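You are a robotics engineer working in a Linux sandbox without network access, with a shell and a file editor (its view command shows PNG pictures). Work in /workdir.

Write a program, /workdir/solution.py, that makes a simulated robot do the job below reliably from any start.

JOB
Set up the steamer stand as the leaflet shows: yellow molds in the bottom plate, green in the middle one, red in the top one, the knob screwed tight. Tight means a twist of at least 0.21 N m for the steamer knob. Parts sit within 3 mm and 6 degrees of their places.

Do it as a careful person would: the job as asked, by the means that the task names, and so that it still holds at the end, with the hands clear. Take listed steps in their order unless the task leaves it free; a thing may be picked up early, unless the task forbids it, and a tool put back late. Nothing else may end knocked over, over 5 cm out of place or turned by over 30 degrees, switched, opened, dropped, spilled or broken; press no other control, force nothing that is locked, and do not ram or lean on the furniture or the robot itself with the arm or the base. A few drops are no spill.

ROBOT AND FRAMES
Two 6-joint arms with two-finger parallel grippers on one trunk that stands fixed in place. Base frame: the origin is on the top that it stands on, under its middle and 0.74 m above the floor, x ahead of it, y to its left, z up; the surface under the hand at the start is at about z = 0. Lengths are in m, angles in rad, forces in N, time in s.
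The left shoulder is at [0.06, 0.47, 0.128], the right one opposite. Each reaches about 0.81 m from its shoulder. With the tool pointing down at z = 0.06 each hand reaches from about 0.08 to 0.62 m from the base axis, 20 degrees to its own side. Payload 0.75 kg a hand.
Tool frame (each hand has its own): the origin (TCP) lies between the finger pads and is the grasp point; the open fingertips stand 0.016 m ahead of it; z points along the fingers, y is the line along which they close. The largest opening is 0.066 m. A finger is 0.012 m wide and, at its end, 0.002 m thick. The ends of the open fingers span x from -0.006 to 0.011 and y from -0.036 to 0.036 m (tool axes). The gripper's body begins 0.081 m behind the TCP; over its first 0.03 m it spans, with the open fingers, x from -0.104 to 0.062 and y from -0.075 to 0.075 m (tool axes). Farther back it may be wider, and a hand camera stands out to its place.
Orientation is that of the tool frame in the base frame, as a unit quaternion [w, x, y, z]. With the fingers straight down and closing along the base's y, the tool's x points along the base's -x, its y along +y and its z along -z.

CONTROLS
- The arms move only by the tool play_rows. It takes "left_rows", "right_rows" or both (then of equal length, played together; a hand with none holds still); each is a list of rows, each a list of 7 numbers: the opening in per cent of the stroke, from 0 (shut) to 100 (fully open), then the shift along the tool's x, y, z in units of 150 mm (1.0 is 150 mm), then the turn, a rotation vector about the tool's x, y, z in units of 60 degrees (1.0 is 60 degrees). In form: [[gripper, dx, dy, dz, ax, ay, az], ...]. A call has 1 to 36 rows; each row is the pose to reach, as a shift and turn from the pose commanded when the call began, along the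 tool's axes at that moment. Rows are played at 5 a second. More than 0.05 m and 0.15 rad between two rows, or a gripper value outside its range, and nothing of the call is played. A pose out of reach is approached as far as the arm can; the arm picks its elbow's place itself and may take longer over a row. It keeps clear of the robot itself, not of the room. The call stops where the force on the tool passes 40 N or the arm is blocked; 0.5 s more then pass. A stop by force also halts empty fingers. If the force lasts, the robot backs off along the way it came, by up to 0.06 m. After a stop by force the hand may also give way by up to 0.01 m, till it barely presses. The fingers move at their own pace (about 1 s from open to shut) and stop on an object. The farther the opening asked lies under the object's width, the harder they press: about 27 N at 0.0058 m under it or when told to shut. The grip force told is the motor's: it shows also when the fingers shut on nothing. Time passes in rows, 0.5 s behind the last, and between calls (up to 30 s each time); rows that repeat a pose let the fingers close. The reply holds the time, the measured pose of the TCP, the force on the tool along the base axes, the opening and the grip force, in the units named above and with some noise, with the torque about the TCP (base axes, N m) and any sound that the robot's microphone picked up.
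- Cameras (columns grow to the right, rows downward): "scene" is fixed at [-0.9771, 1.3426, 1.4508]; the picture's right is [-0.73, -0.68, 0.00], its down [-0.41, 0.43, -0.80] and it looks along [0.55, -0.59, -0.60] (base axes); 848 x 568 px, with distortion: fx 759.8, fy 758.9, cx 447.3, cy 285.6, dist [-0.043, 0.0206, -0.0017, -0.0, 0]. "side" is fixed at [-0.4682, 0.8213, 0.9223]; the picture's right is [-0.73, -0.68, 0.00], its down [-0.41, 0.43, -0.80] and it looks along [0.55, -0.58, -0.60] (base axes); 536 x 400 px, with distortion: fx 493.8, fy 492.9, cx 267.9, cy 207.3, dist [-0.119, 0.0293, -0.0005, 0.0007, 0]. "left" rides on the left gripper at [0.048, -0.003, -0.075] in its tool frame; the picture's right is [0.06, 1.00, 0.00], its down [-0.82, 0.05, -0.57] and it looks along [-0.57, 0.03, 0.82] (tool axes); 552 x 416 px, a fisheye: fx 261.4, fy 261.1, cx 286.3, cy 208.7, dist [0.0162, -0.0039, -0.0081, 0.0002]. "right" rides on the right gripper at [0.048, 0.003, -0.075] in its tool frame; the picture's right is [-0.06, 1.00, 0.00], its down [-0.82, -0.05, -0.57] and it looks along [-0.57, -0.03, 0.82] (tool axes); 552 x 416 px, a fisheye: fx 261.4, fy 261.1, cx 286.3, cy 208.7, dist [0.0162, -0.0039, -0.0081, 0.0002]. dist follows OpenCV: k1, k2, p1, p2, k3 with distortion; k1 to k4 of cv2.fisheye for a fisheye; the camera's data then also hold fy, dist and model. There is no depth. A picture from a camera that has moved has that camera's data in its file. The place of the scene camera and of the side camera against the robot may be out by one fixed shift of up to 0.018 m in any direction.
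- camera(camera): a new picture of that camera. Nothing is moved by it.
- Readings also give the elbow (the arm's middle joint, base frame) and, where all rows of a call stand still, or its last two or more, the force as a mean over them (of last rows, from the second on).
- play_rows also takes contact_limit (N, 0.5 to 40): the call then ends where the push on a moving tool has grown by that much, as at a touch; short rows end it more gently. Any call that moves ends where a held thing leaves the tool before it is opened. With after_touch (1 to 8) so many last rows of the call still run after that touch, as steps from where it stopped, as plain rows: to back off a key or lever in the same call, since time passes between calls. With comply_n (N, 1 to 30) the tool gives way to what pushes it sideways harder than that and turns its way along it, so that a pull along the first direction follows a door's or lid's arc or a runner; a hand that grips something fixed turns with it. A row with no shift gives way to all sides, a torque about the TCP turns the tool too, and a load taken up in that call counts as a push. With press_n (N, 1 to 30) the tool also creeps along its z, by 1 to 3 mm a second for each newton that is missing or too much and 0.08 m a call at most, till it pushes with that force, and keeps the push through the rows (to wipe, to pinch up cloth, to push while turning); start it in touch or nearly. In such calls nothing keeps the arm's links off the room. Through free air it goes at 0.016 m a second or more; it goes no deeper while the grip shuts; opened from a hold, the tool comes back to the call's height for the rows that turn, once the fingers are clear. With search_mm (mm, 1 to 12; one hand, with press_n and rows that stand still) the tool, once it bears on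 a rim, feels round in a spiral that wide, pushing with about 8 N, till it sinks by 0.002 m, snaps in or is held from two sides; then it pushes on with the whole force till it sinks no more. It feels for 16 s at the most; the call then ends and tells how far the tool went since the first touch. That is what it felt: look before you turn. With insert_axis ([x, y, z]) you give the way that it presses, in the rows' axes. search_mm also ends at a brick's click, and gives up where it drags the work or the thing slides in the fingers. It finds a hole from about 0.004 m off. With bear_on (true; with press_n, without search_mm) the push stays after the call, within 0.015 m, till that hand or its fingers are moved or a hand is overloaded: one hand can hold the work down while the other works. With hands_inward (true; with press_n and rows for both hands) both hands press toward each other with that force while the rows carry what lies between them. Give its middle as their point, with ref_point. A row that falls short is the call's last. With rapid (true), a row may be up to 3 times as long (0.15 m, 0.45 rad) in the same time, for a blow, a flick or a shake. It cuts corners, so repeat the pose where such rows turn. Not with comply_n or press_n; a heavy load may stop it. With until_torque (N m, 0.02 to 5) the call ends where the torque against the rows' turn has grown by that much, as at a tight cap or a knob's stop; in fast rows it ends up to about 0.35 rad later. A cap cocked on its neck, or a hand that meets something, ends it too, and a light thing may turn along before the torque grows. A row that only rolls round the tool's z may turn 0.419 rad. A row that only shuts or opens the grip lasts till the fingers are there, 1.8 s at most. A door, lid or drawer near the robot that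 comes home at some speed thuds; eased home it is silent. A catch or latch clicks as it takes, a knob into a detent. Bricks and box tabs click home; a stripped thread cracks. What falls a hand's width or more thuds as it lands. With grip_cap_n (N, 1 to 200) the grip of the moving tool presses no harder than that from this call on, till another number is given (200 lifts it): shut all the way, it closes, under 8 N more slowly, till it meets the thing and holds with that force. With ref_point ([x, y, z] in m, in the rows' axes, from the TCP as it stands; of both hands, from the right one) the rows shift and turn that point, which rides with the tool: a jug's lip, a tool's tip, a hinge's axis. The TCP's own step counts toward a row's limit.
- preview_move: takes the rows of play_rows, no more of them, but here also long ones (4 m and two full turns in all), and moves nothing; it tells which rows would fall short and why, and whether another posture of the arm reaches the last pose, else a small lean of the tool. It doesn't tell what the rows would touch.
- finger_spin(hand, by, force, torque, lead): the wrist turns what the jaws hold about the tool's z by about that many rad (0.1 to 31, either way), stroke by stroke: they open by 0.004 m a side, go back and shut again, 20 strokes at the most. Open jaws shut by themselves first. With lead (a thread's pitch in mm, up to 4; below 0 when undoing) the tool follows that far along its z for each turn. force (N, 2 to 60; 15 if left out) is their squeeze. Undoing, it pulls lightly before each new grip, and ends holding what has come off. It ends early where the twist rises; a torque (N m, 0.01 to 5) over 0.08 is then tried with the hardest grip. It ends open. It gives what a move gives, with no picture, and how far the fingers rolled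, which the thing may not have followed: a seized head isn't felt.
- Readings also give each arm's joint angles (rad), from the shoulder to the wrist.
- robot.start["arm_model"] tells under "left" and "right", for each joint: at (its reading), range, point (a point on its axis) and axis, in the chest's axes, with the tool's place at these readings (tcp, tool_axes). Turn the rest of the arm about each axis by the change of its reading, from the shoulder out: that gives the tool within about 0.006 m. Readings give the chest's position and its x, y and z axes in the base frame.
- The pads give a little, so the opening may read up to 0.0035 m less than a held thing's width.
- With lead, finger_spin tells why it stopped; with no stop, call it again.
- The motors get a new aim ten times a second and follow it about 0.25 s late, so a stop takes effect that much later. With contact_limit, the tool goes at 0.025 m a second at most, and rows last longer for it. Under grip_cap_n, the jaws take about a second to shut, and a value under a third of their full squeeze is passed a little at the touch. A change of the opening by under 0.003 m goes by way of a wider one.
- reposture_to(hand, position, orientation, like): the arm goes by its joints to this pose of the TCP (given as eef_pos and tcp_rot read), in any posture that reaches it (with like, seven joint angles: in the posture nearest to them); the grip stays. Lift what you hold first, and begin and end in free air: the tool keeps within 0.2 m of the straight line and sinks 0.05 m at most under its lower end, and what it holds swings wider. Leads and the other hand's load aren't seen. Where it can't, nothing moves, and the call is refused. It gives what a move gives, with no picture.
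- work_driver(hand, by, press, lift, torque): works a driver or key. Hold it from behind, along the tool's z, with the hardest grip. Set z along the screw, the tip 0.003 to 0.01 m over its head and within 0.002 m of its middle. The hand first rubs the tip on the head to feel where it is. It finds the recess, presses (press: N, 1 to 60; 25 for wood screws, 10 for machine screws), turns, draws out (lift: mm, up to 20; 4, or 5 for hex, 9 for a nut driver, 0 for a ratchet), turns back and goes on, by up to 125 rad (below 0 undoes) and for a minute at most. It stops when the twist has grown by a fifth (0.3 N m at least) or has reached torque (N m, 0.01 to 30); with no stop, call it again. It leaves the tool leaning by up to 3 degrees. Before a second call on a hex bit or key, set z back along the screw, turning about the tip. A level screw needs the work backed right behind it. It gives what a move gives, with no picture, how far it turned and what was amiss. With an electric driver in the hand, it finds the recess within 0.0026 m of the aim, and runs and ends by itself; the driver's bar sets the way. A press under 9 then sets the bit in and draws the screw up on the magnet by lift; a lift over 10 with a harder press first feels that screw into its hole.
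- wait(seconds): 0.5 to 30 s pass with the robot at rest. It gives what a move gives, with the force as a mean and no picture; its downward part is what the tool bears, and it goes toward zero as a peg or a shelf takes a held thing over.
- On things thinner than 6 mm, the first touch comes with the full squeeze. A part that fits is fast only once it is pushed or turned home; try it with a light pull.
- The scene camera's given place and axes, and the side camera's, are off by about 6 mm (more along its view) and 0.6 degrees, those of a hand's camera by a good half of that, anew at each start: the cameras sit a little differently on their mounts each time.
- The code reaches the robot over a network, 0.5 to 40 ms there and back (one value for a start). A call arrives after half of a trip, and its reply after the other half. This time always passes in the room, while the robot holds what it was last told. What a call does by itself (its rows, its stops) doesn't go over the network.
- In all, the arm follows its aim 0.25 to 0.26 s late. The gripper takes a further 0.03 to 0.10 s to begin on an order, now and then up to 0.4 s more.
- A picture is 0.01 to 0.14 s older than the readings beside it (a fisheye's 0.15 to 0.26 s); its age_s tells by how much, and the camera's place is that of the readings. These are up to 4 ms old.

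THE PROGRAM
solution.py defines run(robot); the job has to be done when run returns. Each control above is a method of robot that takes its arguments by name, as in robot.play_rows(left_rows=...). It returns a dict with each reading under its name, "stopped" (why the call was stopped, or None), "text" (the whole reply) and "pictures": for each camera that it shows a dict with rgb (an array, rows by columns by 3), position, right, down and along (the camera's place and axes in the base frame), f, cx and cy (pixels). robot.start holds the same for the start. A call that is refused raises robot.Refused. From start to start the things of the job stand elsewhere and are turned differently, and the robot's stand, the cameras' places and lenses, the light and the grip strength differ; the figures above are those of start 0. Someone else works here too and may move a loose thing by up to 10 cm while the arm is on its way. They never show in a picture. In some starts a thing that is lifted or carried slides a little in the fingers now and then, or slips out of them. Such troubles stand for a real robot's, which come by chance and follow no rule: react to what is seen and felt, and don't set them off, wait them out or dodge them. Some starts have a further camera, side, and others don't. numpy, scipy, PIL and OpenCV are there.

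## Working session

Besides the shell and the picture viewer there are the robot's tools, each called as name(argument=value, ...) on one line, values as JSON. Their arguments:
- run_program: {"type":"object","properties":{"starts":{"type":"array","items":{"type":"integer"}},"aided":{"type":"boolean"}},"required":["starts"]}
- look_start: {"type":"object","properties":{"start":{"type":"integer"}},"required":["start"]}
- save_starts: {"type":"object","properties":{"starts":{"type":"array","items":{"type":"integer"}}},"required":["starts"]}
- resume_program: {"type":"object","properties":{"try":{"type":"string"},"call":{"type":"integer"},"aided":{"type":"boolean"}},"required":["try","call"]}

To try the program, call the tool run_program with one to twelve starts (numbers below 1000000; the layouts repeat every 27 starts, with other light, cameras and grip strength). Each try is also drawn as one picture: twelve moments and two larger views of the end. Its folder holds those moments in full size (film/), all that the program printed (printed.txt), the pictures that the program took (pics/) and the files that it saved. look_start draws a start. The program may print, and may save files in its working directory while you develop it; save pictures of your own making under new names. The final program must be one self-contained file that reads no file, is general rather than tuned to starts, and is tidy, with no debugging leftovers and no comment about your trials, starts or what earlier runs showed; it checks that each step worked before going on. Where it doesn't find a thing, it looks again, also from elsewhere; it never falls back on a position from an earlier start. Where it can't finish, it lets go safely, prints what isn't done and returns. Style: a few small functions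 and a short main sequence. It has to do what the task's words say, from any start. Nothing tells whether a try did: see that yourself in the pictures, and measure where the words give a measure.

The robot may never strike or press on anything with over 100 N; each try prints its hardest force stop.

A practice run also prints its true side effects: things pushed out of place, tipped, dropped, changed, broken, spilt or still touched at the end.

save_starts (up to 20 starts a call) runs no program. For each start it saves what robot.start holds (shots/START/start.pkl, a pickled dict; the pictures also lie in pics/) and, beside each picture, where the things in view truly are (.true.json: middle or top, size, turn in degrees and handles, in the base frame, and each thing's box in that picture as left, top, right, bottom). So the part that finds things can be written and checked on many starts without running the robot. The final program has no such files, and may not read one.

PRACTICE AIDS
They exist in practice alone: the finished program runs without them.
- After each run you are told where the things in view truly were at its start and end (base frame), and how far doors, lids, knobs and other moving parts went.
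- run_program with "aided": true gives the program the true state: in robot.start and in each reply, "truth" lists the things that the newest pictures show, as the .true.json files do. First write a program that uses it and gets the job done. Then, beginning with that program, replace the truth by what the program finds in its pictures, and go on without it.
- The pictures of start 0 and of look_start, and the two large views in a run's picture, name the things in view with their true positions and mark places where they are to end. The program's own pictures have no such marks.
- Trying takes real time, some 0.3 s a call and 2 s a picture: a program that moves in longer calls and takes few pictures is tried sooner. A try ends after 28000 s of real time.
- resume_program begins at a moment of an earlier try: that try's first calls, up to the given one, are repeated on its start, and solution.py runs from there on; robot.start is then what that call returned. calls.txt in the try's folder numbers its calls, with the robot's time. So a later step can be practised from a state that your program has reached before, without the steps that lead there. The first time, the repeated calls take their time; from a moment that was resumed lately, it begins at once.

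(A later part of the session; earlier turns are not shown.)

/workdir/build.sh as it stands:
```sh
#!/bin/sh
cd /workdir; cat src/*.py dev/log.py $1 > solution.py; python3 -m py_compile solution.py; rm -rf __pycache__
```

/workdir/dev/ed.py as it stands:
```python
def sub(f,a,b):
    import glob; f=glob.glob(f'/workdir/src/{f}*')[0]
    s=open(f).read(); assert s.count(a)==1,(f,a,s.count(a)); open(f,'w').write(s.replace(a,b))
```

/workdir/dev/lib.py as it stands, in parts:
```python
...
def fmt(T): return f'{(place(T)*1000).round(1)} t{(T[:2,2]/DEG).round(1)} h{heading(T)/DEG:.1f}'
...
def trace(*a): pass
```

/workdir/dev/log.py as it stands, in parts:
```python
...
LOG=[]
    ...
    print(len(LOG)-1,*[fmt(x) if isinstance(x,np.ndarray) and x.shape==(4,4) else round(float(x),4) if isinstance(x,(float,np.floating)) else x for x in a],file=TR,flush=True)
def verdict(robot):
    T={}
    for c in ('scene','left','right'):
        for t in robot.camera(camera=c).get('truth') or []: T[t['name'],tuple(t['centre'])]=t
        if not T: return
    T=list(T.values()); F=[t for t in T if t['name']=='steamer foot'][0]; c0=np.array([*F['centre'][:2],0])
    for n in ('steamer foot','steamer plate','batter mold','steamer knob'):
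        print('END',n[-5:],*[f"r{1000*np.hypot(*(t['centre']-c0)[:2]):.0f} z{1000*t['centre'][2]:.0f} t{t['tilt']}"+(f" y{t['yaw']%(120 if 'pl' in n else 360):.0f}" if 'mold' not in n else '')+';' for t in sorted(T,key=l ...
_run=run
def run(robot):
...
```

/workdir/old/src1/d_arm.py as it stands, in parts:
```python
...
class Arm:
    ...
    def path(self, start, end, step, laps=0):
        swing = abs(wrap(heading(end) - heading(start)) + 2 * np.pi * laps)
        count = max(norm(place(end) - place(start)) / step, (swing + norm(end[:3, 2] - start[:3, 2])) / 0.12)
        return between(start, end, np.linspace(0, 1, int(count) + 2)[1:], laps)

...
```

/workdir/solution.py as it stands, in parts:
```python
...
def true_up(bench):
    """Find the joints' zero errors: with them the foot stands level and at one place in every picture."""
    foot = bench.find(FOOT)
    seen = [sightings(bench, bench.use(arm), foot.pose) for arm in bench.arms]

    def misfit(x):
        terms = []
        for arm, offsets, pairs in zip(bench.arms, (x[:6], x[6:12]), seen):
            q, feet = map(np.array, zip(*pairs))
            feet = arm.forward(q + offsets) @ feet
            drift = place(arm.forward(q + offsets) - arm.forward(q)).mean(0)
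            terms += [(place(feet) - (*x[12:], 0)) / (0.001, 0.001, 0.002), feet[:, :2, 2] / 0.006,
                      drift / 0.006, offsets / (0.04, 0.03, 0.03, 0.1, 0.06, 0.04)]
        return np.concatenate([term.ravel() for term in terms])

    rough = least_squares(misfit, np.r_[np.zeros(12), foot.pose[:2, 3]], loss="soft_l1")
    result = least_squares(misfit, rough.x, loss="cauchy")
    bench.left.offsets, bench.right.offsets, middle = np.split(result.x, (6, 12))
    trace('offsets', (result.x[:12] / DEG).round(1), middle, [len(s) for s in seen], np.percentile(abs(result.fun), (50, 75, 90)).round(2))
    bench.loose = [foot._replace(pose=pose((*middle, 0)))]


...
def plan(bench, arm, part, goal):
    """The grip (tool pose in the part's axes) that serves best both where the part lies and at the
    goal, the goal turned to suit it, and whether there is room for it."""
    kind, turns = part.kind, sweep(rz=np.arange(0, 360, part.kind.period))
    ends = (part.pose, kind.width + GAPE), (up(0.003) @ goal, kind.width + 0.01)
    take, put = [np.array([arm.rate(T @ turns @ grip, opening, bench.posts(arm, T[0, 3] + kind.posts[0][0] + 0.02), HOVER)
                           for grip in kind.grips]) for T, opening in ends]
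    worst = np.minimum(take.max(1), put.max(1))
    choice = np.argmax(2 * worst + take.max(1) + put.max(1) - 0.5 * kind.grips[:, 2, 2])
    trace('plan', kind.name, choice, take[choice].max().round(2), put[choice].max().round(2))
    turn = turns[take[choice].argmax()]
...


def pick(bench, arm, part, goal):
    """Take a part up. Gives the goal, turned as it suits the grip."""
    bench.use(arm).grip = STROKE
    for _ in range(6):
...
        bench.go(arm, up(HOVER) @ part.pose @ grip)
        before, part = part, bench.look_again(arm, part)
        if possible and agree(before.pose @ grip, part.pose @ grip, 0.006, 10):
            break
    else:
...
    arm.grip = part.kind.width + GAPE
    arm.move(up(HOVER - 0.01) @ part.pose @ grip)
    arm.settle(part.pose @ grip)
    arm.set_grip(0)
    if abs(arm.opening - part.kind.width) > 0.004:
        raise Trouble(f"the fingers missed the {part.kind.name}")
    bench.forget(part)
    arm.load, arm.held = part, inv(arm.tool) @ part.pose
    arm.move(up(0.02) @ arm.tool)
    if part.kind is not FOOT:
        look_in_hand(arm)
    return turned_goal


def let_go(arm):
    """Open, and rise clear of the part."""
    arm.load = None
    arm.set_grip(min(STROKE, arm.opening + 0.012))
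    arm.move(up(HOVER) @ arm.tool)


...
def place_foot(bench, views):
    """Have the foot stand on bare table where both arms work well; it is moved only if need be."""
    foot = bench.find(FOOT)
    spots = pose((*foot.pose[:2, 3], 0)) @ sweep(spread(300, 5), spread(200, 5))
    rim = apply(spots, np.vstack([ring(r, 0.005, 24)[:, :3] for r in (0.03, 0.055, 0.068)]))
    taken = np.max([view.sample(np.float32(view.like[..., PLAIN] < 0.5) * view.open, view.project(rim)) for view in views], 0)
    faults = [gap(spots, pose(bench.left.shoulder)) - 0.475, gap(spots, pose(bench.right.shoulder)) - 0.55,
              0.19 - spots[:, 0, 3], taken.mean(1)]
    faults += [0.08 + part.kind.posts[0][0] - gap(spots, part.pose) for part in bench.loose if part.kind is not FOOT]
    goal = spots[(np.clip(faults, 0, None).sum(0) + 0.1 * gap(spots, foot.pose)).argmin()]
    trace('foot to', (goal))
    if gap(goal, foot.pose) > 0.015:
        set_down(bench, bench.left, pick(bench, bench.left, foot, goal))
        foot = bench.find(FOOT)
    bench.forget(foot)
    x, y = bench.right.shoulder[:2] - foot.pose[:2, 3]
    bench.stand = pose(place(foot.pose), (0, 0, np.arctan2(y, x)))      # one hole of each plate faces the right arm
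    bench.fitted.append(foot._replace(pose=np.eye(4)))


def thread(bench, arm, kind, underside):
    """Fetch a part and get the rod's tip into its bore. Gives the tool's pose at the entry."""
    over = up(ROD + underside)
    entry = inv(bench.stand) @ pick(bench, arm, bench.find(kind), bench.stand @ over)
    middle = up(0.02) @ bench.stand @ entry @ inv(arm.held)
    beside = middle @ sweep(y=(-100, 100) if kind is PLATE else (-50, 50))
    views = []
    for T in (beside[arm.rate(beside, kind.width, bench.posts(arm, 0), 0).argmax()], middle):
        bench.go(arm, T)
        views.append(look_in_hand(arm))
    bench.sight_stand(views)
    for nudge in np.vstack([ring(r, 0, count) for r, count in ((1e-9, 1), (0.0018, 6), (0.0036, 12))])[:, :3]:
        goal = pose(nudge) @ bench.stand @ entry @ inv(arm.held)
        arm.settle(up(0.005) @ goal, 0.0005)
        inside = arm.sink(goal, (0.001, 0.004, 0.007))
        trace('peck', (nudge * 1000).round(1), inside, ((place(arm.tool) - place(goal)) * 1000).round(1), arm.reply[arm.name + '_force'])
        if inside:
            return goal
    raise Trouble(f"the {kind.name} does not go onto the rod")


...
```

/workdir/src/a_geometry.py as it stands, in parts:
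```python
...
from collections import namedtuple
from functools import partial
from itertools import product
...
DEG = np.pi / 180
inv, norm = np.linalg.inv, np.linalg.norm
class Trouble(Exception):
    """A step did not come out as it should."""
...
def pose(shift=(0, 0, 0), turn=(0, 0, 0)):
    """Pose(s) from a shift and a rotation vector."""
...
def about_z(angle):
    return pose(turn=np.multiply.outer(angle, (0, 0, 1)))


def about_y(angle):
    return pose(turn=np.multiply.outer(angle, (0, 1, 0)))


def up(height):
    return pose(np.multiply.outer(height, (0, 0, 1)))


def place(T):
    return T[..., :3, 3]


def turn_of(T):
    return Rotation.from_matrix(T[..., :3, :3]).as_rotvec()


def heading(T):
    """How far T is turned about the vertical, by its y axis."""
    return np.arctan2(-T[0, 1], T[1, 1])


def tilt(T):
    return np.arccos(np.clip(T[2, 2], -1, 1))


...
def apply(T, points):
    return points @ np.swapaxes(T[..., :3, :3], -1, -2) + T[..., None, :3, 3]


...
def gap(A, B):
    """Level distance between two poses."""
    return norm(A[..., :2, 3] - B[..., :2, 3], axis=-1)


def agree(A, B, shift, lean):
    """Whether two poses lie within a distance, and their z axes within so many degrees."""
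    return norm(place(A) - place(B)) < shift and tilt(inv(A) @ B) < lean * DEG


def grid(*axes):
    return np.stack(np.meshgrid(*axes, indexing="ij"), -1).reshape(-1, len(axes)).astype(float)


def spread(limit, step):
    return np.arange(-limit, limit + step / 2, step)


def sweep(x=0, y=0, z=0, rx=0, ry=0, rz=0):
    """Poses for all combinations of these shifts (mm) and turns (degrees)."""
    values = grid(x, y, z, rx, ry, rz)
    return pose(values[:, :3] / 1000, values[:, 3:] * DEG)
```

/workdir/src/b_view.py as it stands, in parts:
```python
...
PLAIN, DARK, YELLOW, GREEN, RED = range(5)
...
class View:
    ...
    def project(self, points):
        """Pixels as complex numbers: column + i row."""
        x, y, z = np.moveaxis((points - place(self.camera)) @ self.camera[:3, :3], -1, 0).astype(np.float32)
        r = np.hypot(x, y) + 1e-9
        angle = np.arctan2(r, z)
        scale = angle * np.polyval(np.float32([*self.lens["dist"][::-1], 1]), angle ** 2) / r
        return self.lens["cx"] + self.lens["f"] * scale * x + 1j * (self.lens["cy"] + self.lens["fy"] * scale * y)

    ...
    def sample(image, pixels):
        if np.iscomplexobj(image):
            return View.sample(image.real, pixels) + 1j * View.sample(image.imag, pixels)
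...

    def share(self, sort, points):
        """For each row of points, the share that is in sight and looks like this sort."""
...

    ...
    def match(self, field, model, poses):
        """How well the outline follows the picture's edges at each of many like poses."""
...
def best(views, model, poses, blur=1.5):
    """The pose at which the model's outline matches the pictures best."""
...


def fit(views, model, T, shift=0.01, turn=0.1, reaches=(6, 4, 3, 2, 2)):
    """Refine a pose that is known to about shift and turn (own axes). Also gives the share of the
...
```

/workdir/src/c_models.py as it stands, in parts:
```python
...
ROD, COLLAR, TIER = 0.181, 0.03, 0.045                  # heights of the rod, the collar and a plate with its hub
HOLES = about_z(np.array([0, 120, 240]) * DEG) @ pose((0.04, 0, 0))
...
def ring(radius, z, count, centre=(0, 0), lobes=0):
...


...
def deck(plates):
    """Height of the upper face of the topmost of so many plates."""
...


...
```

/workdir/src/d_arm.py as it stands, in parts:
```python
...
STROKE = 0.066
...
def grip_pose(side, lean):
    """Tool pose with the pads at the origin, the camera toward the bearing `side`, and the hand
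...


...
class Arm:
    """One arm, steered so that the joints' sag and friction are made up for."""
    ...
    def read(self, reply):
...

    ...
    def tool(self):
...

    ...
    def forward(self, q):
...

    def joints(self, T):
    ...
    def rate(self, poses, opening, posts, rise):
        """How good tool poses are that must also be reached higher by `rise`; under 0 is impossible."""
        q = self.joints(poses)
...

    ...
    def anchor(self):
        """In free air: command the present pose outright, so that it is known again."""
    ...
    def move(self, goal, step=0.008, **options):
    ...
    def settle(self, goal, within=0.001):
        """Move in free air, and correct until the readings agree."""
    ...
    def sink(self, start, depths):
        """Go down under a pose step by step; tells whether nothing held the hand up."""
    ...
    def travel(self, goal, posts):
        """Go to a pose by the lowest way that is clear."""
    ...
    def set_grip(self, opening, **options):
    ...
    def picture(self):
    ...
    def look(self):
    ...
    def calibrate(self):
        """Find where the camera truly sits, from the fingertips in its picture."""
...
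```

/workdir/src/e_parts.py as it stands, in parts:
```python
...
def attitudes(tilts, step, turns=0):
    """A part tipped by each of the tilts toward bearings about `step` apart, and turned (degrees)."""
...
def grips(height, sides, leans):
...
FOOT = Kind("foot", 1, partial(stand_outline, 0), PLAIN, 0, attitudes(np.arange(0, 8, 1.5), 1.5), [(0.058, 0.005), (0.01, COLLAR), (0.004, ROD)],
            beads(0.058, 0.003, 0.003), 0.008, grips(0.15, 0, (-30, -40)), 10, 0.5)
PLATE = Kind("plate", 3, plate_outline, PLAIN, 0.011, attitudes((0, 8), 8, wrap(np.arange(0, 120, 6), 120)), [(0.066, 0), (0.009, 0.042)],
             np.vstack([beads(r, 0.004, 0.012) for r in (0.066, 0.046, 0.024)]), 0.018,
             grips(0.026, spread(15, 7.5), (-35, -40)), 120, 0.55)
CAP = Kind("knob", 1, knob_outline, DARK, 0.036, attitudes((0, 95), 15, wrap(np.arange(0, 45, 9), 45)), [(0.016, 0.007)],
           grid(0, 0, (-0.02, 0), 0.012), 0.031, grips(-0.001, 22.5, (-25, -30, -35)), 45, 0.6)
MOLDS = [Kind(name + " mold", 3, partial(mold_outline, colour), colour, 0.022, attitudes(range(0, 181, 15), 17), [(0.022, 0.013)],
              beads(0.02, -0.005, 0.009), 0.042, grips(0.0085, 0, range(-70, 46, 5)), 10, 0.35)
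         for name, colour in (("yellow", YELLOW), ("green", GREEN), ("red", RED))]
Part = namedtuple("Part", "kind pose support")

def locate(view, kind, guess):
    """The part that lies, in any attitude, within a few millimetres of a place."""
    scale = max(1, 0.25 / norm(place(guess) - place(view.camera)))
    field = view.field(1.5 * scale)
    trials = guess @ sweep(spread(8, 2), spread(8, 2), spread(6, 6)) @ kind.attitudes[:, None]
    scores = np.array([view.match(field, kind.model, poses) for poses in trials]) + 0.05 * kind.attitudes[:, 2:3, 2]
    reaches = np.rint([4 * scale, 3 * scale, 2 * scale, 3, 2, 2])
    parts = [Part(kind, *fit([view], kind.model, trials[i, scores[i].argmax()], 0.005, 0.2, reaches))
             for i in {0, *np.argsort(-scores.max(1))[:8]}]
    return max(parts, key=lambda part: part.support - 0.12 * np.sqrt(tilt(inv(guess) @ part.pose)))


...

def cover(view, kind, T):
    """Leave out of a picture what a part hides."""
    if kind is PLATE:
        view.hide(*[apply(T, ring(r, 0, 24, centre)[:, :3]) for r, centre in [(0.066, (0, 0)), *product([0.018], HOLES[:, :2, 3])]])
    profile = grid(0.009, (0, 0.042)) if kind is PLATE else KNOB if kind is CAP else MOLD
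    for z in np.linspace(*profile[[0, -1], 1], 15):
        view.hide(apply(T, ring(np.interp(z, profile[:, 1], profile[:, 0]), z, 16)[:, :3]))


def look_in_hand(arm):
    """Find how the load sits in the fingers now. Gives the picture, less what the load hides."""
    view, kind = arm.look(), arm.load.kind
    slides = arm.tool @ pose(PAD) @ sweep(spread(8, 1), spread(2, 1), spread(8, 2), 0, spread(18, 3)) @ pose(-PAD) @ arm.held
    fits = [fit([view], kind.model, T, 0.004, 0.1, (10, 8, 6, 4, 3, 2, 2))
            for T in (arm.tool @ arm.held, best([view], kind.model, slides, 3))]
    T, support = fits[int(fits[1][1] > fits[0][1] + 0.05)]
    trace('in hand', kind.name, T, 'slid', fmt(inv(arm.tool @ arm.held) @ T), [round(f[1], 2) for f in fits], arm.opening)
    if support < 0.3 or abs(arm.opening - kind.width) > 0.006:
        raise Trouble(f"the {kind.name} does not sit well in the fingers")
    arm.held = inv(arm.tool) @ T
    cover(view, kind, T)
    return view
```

```bash
cd /workdir && python3 - <<'EOF'
import sys; sys.path.insert(0,'dev')
from ed import sub
s=open('src/e_parts.py').read()
i,j=s.index('def locate('),s.index('def cover(')
s=s[:i]+'''def locate(views, kind, guess):
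    """The part that lies within a few millimetres of a place: upright, unless it clearly looks tipped."""
    scale = max(1, 0.25 / norm(place(guess) - place(views[-1].camera)))
    trials = pose(place(guess)) @ sweep(spread(8, 2), spread(8, 2), spread(6, 6 / len(views))) @ kind.attitudes[:, None]
    scores = 0.05 * kind.attitudes[:, 2:3, 2]
    for view in views:
        field = view.field(1.5 * scale)
        scores = scores + np.array([view.match(field, kind.model, poses) for poses in trials]) / len(views)
    reaches = np.rint([4 * scale, 3 * scale, 2 * scale, 3, 2, 2])
    parts = [Part(kind, *fit(views, kind.model, trials[i, scores[i].argmax()], 0.005, turn, reaches))
             for i, turn in [(0, 0.005), *product(np.argsort(-scores.max(1))[:8], [0.2])]]
    return max(parts, key=lambda part: part.support - 0.15 * np.sqrt(tilt(part.pose)))


def spot(views, kind, places):
    """The parts of one kind that the pictures show at any of these places."""
    view, radius = views[0], kind.posts[0][0]
    if kind.colour:
        disc, halo = [np.vstack([ring(k * radius, 0, 12)[:, :3] for k in sizes]) for sizes in ((0.5, 0.75, 0.95), [1.5])]
        scores = view.share(kind.colour, apply(places, disc)) - view.share(kind.colour, apply(places, halo)) / 2 - 0.5
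    else:
        scores = view.match(view.field(2), lambda eye: ring(radius, 0.002, 48), places) - 0.3
    parts = []
    for _ in range(kind.count + 3):
        if scores.max() > 0:
            guess = places[scores.argmax()]
            parts.append(locate(views, kind, guess))
            scores[gap(places, guess) < min(1.5 * radius, 0.04)] = 0
    return sorted((part for part in parts if part.support > kind.enough), key=lambda part: part.support)


'''+s[j:]
open('src/e_parts.py','w').write(s)
sub('e_','''    fits = [fit([view], kind.model, T, 0.004, 0.1, (10, 8, 6, 4, 3, 2, 2))
            for T in (arm.tool @ arm.held, best([view], kind.model, slides, 3))]''','''    fits = [fit([view], kind.model, T, 0.004, turn, (10, 8, 6, 4, 3, 2, 2))
            for T, turn in ((arm.tool @ arm.held, 0.005), (best([view], kind.model, slides, 3), 0.1))]''')
sub('e_','range(-70, 46, 5)','range(-30, -76, -5)')
EOF
cat > src/f_bench.py <<'EOF'
# ---------------------------------------------------------------- the bench and what lies on it

FIXTURES = [(0, 0, 9, 0.01), (0, 0, 0.057, 0.12), (0, 0, 0.035, 2)]     # the table with its boards, the trunk
LOOKOUTS = [(0.21, 0.32, 180), (0.36, 0.3, 180), (0.3, 0.12, 160), (0.19, 0.14, 150), (0.32, 0.46, 200)]
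HOVER = 0.035


def around(T, height, reach, step):
    """Level places at a height, up to so many millimetres from a pose."""
    return pose((*T[:2, 3], height)) @ sweep(spread(reach, step), spread(reach, step))


class Bench:
    """Both arms, and what is known of the parts."""

    def __init__(self, robot):
        self.arms = self.left, self.right = Arm(robot, "left"), Arm(robot, "right")
        self.loose = []
        self.stand, self.plates, self.filled = None, 0, []      # filled: the top plate's holes that hold a mold

    def seats(self):
        return self.stand @ up(deck(self.plates)) @ HOLES

    def fitted(self):
        """The uppermost parts of the stand."""
        if self.stand is None:
            return []
        top = [(PLATE, self.stand @ up(deck(self.plates)))] if self.plates else []
        return [(FOOT, self.stand), *top, *product([MOLDS[self.plates - 1]], self.seats()[self.filled])]

    def posts(self, arm, ahead):
        """Obstacles as upright cylinders. Past `ahead` room is left for the leaflet, which leans back."""
        posts = [(*T[:2, 3], radius, T[2, 3] + top * abs(T[2, 2]) + radius * np.sin(tilt(T)))
                 for kind, T, *_ in self.loose + self.fitted() for radius, top in kind.posts]
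        posts += [(*other.shoulder[:2], 0.1, 0.15) for other in self.arms]
        posts += [(*other.tool[:2, 3], 0.1, 2) for other in self.arms if other is not arm]
        posts += [(9 + max(0.43, ahead) + z / 2, 0, 9, z + 0.02) for z in np.arange(0, 0.25, 0.03)]
        return np.array(FIXTURES + posts)

    def go(self, arm, goal):
        margin = 0.09 if arm.load and arm.load.kind is PLATE else 0.04
        arm.travel(goal, self.posts(arm, max(arm.tool[0, 3], goal[0, 3]) + margin))
        return arm

    def lookout(self, arm, number=0):
        """Go high over the arm's own side of the bench. At the first place it is out of the other's way."""
        x, y, side = np.multiply(LOOKOUTS[number], (1, *[np.sign(arm.shoulder[1])] * 2))
        goal = pose((x, y, 0.235)) @ grip_pose(side, 0)
        return arm if agree(arm.tool, goal, 0.01, 5) else self.go(arm, goal)

    def use(self, arm):
        self.lookout(self.right if arm is self.left else self.left)
        return arm

    def circle(self, arm, T, count):
        """Pictures of the rod from postures as unlike as can be, one by one."""
        sides, leans = grid(range(0, 360, 15), (-30, -10, 10) if count > 2 else 10).T
        poses = pose((*T[:2, 3], 0.235)) @ about_z(sides * DEG) @ pose((0.07, 0, 0)) @ grip_pose(0, leans)
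        ratings = self.use(arm).rate(poses, STROKE, self.posts(arm, T[0, 3] + 0.07), 0.01)
        poses = poses[ratings >= min(0.8, ratings.max())]
        arm.grip, q = STROKE, arm.joints(poses) * (1, 1, 1, 2, 1, 0.3)
        unlike = 9 - abs(q[:, 5])
        for _ in range(count):
            choice = unlike.argmax()
            unlike = np.minimum(unlike, norm(q - q[choice], axis=1))
            yield self.go(arm, poses[choice]).look()

    def peer(self, arm, T):
        """Pictures of what a tool pose would grip: one from above, one from just over that pose."""
        over = up(HOVER + 0.015) @ T @ about_y(30 * DEG)
        if arm.rate(over[None], arm.grip, self.posts(arm, T[0, 3] + 0.04), 0) < 0.3:
            over = up(3 * HOVER) @ T
        poses = sorted((over, up(HOVER) @ T), key=lambda T: not agree(arm.tool, T, 0.012, 5))
        return sorted((self.go(arm, T).look() for T in poses), key=lambda view: -view.camera[2, 3])

    def forget(self, part):
        self.loose = [old for old in self.loose if old.kind is not part.kind or gap(old.pose, part.pose) > 0.03]

    def note(self, views, kind, places=None):
        """Enter the loose parts of a kind that the pictures show."""
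        if places is None:
            places = up(kind.rest) @ sweep(range(40, 540, 4), spread(320, 4) + 1000 * views[0].camera[1, 3])
        parts = [part for part in spot(views, kind, places)
                 if not any(other is kind and gap(T, part.pose) < 0.03 for other, T in self.fitted())]
        for part in parts:
            self.forget(part)
            self.loose.append(part)
            trace('seen', kind.name, part.pose, round(part.support, 2))
        return parts

    def survey(self):
        """Look over the whole bench afresh. Gives the pictures."""
        views = [self.lookout(self.use(arm), number).look() for arm in self.arms for number in (1, 0)]
        self.loose = []
        for view, kind in [*product(views[:2], [PLATE]), *product(views[2:], [CAP, *MOLDS[max(0, self.plates - 1):]])]:
            self.note([view], kind)
        return views

    def find(self, kind):
        """A loose part of this kind, looked for from more places if none is known."""
        arms = self.arms[::-1] if kind.colour else self.arms
        for arm, number in product(arms, range(len(LOOKOUTS))):
            if not any(part.kind is kind for part in self.loose):
                self.note([self.lookout(self.use(arm), number).look()], kind)
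        parts = [part for part in self.loose if part.kind is kind]
        if not parts:
            raise Trouble(f"no {kind.name} is to be seen")
        return min(parts, key=lambda part: abs(part.pose[1, 3]) + tilt(part.pose) / 5 - part.support / 5)

    def look_again(self, arm, part, grip):
        """The part where it lies now, seen from close by."""
        views = self.peer(arm, part.pose @ grip)
        self.forget(part)
        now = locate(views, part.kind, part.pose)
        trace('again', part.kind.name, now.pose, round(now.support, 2))
        if now.support > max(0.42, part.kind.enough):
            self.loose.append(now)
            return now
        near = self.note(views[:1], part.kind, around(part.pose, part.kind.rest, 120, 3))
        if not near:
            raise Trouble(f"the {part.kind.name} is no longer there")
        return min(near, key=lambda other: gap(other.pose, part.pose))

    def fit_stand(self, views, plates, reach, turns):
        """The stand's pose with so many plates, within so many millimetres and degrees, and its support."""
        model, T = partial(stand_outline, plates), self.stand
        if reach > 12:
            rim = ring(0.066, deck(plates), 48) if plates else ring(0.058, 0.004, 48)
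            T = best(views, lambda eye: rim, around(T, 0, reach, 3), 2)
        trials = around(T, 0, 0, 1) @ sweep(spread(12, 1), spread(12, 1), spread(2, 2), rz=spread(turns, 2))
        rough = best(views, model, trials @ about_z(heading(self.stand)), 2.5)
        return fit(views, model, rough, 0.003, (0.005, 0.005, 0.0001 + turns * DEG))

    def sight_stand(self, views, reach=12, turns=8):
        """Bring the stand's pose up to date."""
        for view, (kind, T) in product(views, self.fitted()[2:]):
            cover(view, kind, T)
        T, support = self.fit_stand(views, self.plates, reach, turns * (self.plates > 0))
        trace('stand', self.plates, T, round(support, 2))
        if support < 0.4:
            raise Trouble("the stand is not where it was")
        self.stand = T

    def inspect(self, arm):
        """Find the stand again, and see which molds are in its top plate or lie on it."""
        views, kind = list(self.circle(arm, self.stand, 2)), MOLDS[self.plates - 1]
        self.sight_stand([deepcopy(view) for view in views], 120, 40)
        if self.plates:
            molds = spot(views, kind, around(self.stand, deck(self.plates) + 0.006, 70, 2))
            for mold in molds:
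                trace('on deck', kind.name, mold.pose, 'off', fmt(inv(self.seats()[gap(self.seats(), mold.pose).argmin()]) @ mold.pose), round(mold.support, 2))
            self.filled = [i for i in self.filled if any(agree(mold.pose, self.seats()[i], 0.008, 25) for mold in molds)]
            for mold in molds:
                self.forget(mold)
                self.loose += [mold] * all(gap(self.seats()[self.filled], mold.pose) > 0.02)


EOF
cat > src/g_steps.py <<'EOF'
# ---------------------------------------------------------------- handling

GAPE = 0.018                                            # how much wider than a part the fingers come down


def plan(bench, arm, part, goal):
    """The grip (tool pose in the part's axes) that serves best both where the part lies and at the
    goal, the goal turned to suit it, and whether there is room for it."""
    kind, turns = part.kind, sweep(rz=np.arange(0, 360, part.kind.period))
    ends = (part.pose, kind.width + GAPE), (up(0.004) @ goal, kind.width + 0.01)
    take, put = [np.array([arm.rate(T @ turns @ grip, opening, bench.posts(arm, T[0, 3] + kind.posts[0][0] + 0.02), HOVER)
                           for grip in kind.grips]) for T, opening in ends]
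    worst = np.minimum(take.max(1), put.max(1))
    choice = np.argmax(2 * worst + take.max(1) + put.max(1) - 0.5 * kind.grips[:, 2, 2])
    trace('plan', kind.name, choice, take[choice].max().round(2), put[choice].max().round(2))
    turn = turns[take[choice].argmax()]
    return turn @ kind.grips[choice], goal @ turns[put[choice].argmax()] @ inv(turn), worst[choice] > 0


def pick(bench, arm, part, goal):
    """Take a part up. Gives the goal, turned as it suits the grip."""
    bench.use(arm).grip = STROKE
    for _ in range(4):
        grip, turned_goal, possible = plan(bench, arm, part, goal)
        before, part = part, bench.look_again(arm, part, grip)
        like = part.pose @ sweep(rz=np.arange(0, 360, part.kind.period))
        part = part._replace(pose=like[norm(turn_of(inv(before.pose) @ like), axis=1).argmin()])
        if possible and agree(before.pose @ grip, part.pose @ grip, 0.008, 10):
            break
    else:
        raise Trouble(f"there is no sure way to grip the {part.kind.name}")
    arm.grip = part.kind.width + GAPE
    arm.move(up(HOVER - 0.01) @ part.pose @ grip)
    arm.settle(part.pose @ grip)
    arm.set_grip(0)
    if abs(arm.opening - part.kind.width) > 0.004:
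        raise Trouble(f"the fingers missed the {part.kind.name}")
    bench.forget(part)
    arm.load, arm.held = part, inv(arm.tool) @ part.pose
    arm.move(up(0.02) @ arm.tool)
    if part.kind is not FOOT:
        look_in_hand(arm)
    return turned_goal


def let_go(arm):
    """Open, and rise clear of the part."""
    arm.load = None
    arm.set_grip(min(STROKE, arm.opening + 0.012))
    arm.move(up(HOVER) @ arm.tool)


def set_down(bench, arm, goal):
    part = arm.load._replace(pose=goal)
    bench.go(arm, up(0.02) @ goal @ inv(arm.held))
    arm.sink(goal @ inv(arm.held), np.arange(-0.012, 0.005, 0.004))
    let_go(arm)
    bench.loose.append(part)


def thread(bench, arm, kind, underside):
    """Fetch a part and get the rod's tip into its bore. Gives the tool's pose at the entry."""
    entry = inv(bench.stand) @ pick(bench, arm, bench.find(kind), bench.stand @ up(ROD + underside))
    for radius, count in ((0.001, 0), (0.0018, 6), (0.0034, 10)):
        middle = up(0.02) @ bench.stand @ entry @ inv(arm.held)
        beside = middle @ sweep(y=(-100, 100) if kind is PLATE else (-50, 50))
        beside = beside[arm.rate(beside, kind.width, bench.posts(arm, 0), 0).argmax()]
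        bench.sight_stand([look_in_hand(bench.go(arm, T)) for T in (beside, middle)], turns=0)
        for nudge in [(0, 0, 0), *ring(radius, 0, count)[:, :3]]:
            goal = pose(nudge) @ bench.stand @ entry @ inv(arm.held)
            arm.settle(up(0.005) @ goal, 0.0005)
            inside = arm.sink(goal, (0.001, 0.004, 0.007))
            trace('peck', np.round(nudge, 4), inside, ((place(arm.tool) - place(goal)) * 1000).round(1), arm.reply[arm.name + '_force'])
            if inside:
                return goal
    raise Trouble(f"the {kind.name} does not go onto the rod")


def free_hands(bench):
    """After trouble: rise clear, and put back whatever is still held."""
    for arm in bench.arms:
        if arm.load and arm.opening > arm.load.kind.width / 3:
            arm.move(up(0.02) @ arm.tool)
        elif arm.adrift or arm.grip < STROKE:
            let_go(arm)
        if arm.adrift:
            arm.anchor()
        if arm.load:
            set_down(bench, arm, arm.load.pose)


# ---------------------------------------------------------------- steps

def wake(bench):
    """Calibrate the hand cameras."""
    for arm in bench.arms:
        if not any(bench.lookout(arm, number).calibrate() for number in (1, 0, 4)):
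            raise Trouble(f"the {arm.name} camera does not show the fingertips")


def true_up(bench):
    """Find the joints' zero errors: with them the foot stands level and at one place in every picture."""
    bench.loose = []
    foot = bench.find(FOOT)
    seen = [[(arm.angles, inv(arm.tool) @ part.pose) for view in bench.circle(arm, foot.pose, 7)
             for part in spot([view], FOOT, around(foot.pose, 0, 80, 4))[-1:]] for arm in bench.arms]
    if min(map(len, seen)) < 4:
        raise Trouble("the foot is not seen well enough")

    def misfit(x):
        terms = []
        for arm, offsets, pairs in zip(bench.arms, (x[:6], x[6:12]), seen):
            q, feet = map(np.array, zip(*pairs))
            feet = arm.forward(q + offsets) @ feet
            drift = place(arm.forward(q + offsets) - arm.forward(q)).mean(0)
            terms += [(place(feet) - (*x[12:], 0)) / (0.001, 0.001, 0.002), feet[:, :2, 2] / 0.006,
                      drift / 0.006, offsets / (0.04, 0.03, 0.03, 0.1, 0.06, 0.04)]
        return np.concatenate([term.ravel() for term in terms])

    rough = least_squares(misfit, np.r_[np.zeros(12), foot.pose[:2, 3]], loss="soft_l1")
    result = least_squares(misfit, rough.x, loss="cauchy")
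    trace('offsets', (result.x[:12] / DEG).round(1), result.x[12:], [len(s) for s in seen], np.percentile(abs(result.fun), (50, 75, 90)).round(2))
    if np.percentile(abs(result.fun), 75) > 2:
        raise Trouble("the pictures of the foot disagree")
    bench.left.offsets, bench.right.offsets, middle = np.split(result.x, (6, 12))
    bench.stand, bench.loose = pose((*middle, 0)), []


def place_foot(bench):
    """Have the foot stand on bare table where both arms work well; it is moved only if need be."""
    views, spots = bench.survey(), around(bench.stand, 0, 250, 5)
    rim = apply(spots, np.vstack([ring(r, 0.005, 24)[:, :3] for r in (0.03, 0.055, 0.068)]))
    taken = np.max([view.sample(np.float32(view.like[..., PLAIN] < 0.5) * view.open, view.project(rim)) for view in views], 0)
    faults = [gap(spots, pose(bench.left.shoulder)) - 0.475, gap(spots, pose(bench.right.shoulder)) - 0.55,
              0.19 - spots[:, 0, 3], taken.mean(1)]
    faults += [0.08 + part.kind.posts[0][0] - gap(spots, part.pose) for part in bench.loose]
    goal = spots[(np.clip(faults, 0, None).sum(0) + 0.1 * gap(spots, bench.stand)).argmin()]
    trace('foot to', goal)
    if gap(goal, bench.stand) > 0.015:
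        foot, bench.stand = Part(FOOT, bench.stand, 1), None
        bench.loose.append(foot)
        set_down(bench, bench.left, pick(bench, bench.left, foot, goal))
        bench.stand = bench.loose.pop().pose
    x, y = bench.right.shoulder[:2] - bench.stand[:2, 3]
    bench.stand = pose(place(bench.stand), (0, 0, np.arctan2(y, x)))     # one hole of each plate faces the right arm
    bench.inspect(bench.left)


def add_plate(bench, tier):
    if bench.plates == tier:
        return
    arm, depth = bench.left, ROD + 0.003 - deck(tier)
    entry = thread(bench, arm, PLATE, 0.003)
    down = arm.sink(entry, [*np.arange(0.012, depth - 0.004, 0.008), depth])
    trace('down', down, ((place(arm.tool) - place(up(-depth) @ entry)) * 1000).round(1), arm.reply[arm.name + '_force'])
    bench.plates, bench.filled = tier, []
    let_go(arm)
    bench.sight_stand([arm.look()])


def add_mold(bench, kind, hole):
    arm = bench.right
    seat = inv(bench.stand) @ pick(bench, arm, bench.find(kind), bench.seats()[hole])
    bench.sight_stand([look_in_hand(bench.go(arm, up(HOVER) @ bench.stand @ seat @ inv(arm.held)))])
    goal = bench.stand @ seat @ inv(arm.held)
    arm.settle(up(0.018) @ goal)
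    down = arm.sink(goal, (-0.01, -0.004))
    trace('down', down, ((place(arm.tool) - place(goal)) * 1000).round(1))
    let_go(arm)
    bench.filled.append(hole)
    views = bench.peer(arm, goal)
    mold = locate(views, kind, bench.seats()[hole])
    bench.sight_stand(views)
    trace('seated', kind.name, mold.pose, 'off', fmt(inv(bench.seats()[hole]) @ mold.pose), round(mold.support, 2))
    if not agree(mold.pose, bench.seats()[hole], 0.004, 8):
        bench.filled.pop()
        raise Trouble(f"the {kind.name} does not sit in its hole")


def fill_plate(bench, kind):
    for hole in (2, 1, 0):
        if hole not in bench.filled:
            add_mold(bench, kind, hole)
    bench.inspect(bench.left)
    if len(bench.filled) < 3:
        raise Trouble(f"a {kind.name} has left its hole")


def add_knob(bench):
    entry = thread(bench, bench.right, CAP, 0.028)
    bench.right.sink(entry, (0.009, 0.011))
    let_go(bench.right)
    bench.use(bench.left)


EOF
cat > src/z_main.py <<'EOF'
def attempt(bench, step):
    """Carry a step out; after trouble take stock and try again. Tells whether it was done."""
    for tries in range(6):
        try:
            free_hands(bench)
            if tries and bench.stand is not None:
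                bench.survey()
                bench.inspect(bench.left)
            step(bench)
            return True
        except (Trouble, bench.left.robot.Refused) as trouble:
            print("Trouble:", trouble)
            trace('TROUBLE', trouble)
    return False


def run(robot):
    bench = Bench(robot)
    steps = {"camera calibration": wake, "arm calibration": true_up, "foot": place_foot}
    for tier, kind in enumerate(MOLDS, 1):
        steps[f"plate {tier}"] = partial(add_plate, tier=tier)
        steps[f"{kind.name}s"] = partial(fill_plate, kind=kind)
    steps["knob"] = add_knob
    for name in list(steps):
        if not attempt(bench, steps[name]):
            print("Not done:", ", ".join(steps))
            break
        del steps[name]
EOF
sed -i 's/^from functools import partial/from copy import deepcopy\nfrom functools import partial/' src/a_geometry.py
python3 - <<'EOF'
s=open('/workdir/dev/log.py').read()
s=s.replace("_run=run","""PLAYS=[]; _play=Arm.play
def play(self,commands,**o):
    q0=self.angles.copy(); c0=self.joints(self.command)
    try: _play(self,commands,**o)
    finally: PLAYS.append(dict(hand=self.name,q0=q0,c0=c0,c=self.joints(commands),q=self.angles,load=self.load and self.load.kind.name,tag=[sys._getframe(i).f_code.co_name for i in (1,2,3,4)],reply={k:v for k,v in self.reply.items() if k not in('truth','pictures')},view=len(LOG),want=getattr(self,'want',None),sag=self.sag.copy(),offsets=self.offsets))
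_follow=Arm.follow
def follow(self,q,**o): self.want=q[-1]; _follow(self,q,**o)
Arm.play=play; Arm.follow=follow
_run=run""").replace("    verdict(robot)","    verdict(robot); pickle.dump(PLAYS,open('plays.pkl','wb')); trace('cpu',time.process_time())")
open('/workdir/dev/log.py','w').write(s)
EOF
cd dev && python3 -c "
from lib import *
T=grip_pose(0,-30); print(T[:3,2],(T@about_y(30*DEG))[:3,2], around(T,0,0,1).shape, spread(0,2))"
```

```text
[-0.5    0.    -0.866] [-0. -0. -1.] (1, 4, 4) [0.]
```

```bash
cd /workdir && python3 - <<'EOF'
import sys; sys.path.insert(0,'dev')
from ed import sub
sub('g_','elif arm.adrift or arm.grip < STROKE:','elif arm.adrift or not arm.grip:')
sub('g_','bench.stand, bench.loose = pose((*middle, 0)), []','bench.loose = [foot._replace(pose=pose((*middle, 0)))]')
sub('g_','''    views, spots = bench.survey(), around(bench.stand, 0, 250, 5)
''','''    views, foot = bench.survey(), bench.find(FOOT)
    spots = around(foot.pose, 0, 250, 5)
''')
s=open('src/g_steps.py').read()
i,j=s.index('    goal = spots[(np.clip'),s.index('def add_plate')
s=s[:i]+'''    goal = spots[(np.clip(faults, 0, None).sum(0) + 0.1 * gap(spots, foot.pose)).argmin()]
    trace('foot to', goal)
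    if gap(goal, foot.pose) > 0.015:
        set_down(bench, bench.left, pick(bench, bench.left, foot, goal))
        foot = bench.find(FOOT)
    bench.forget(foot)
    x, y = bench.right.shoulder[:2] - foot.pose[:2, 3]
    bench.stand = pose(place(foot.pose), (0, 0, np.arctan2(y, x)))      # one hole of each plate faces the right arm


'''+s[j:]
open('src/g_steps.py','w').write(s)
sub('f_','''        self.loose = []
        for view, kind''','''        self.loose = [part for part in self.loose if part.kind is FOOT]
        for view, kind''')
sub('g_','''    bench.plates, bench.filled = tier, []
    let_go''','''    let_go''')
sub('g_','''    entry = thread(bench, arm, PLATE, 0.003)
''','''    entry = thread(bench, arm, PLATE, 0.003)
    bench.plates, bench.filled = tier, []
''')
sub('g_','''            if inside:
''','''            if inside:
                arm.load = None
''')
EOF
./build.sh
```

```text
(no output)
```

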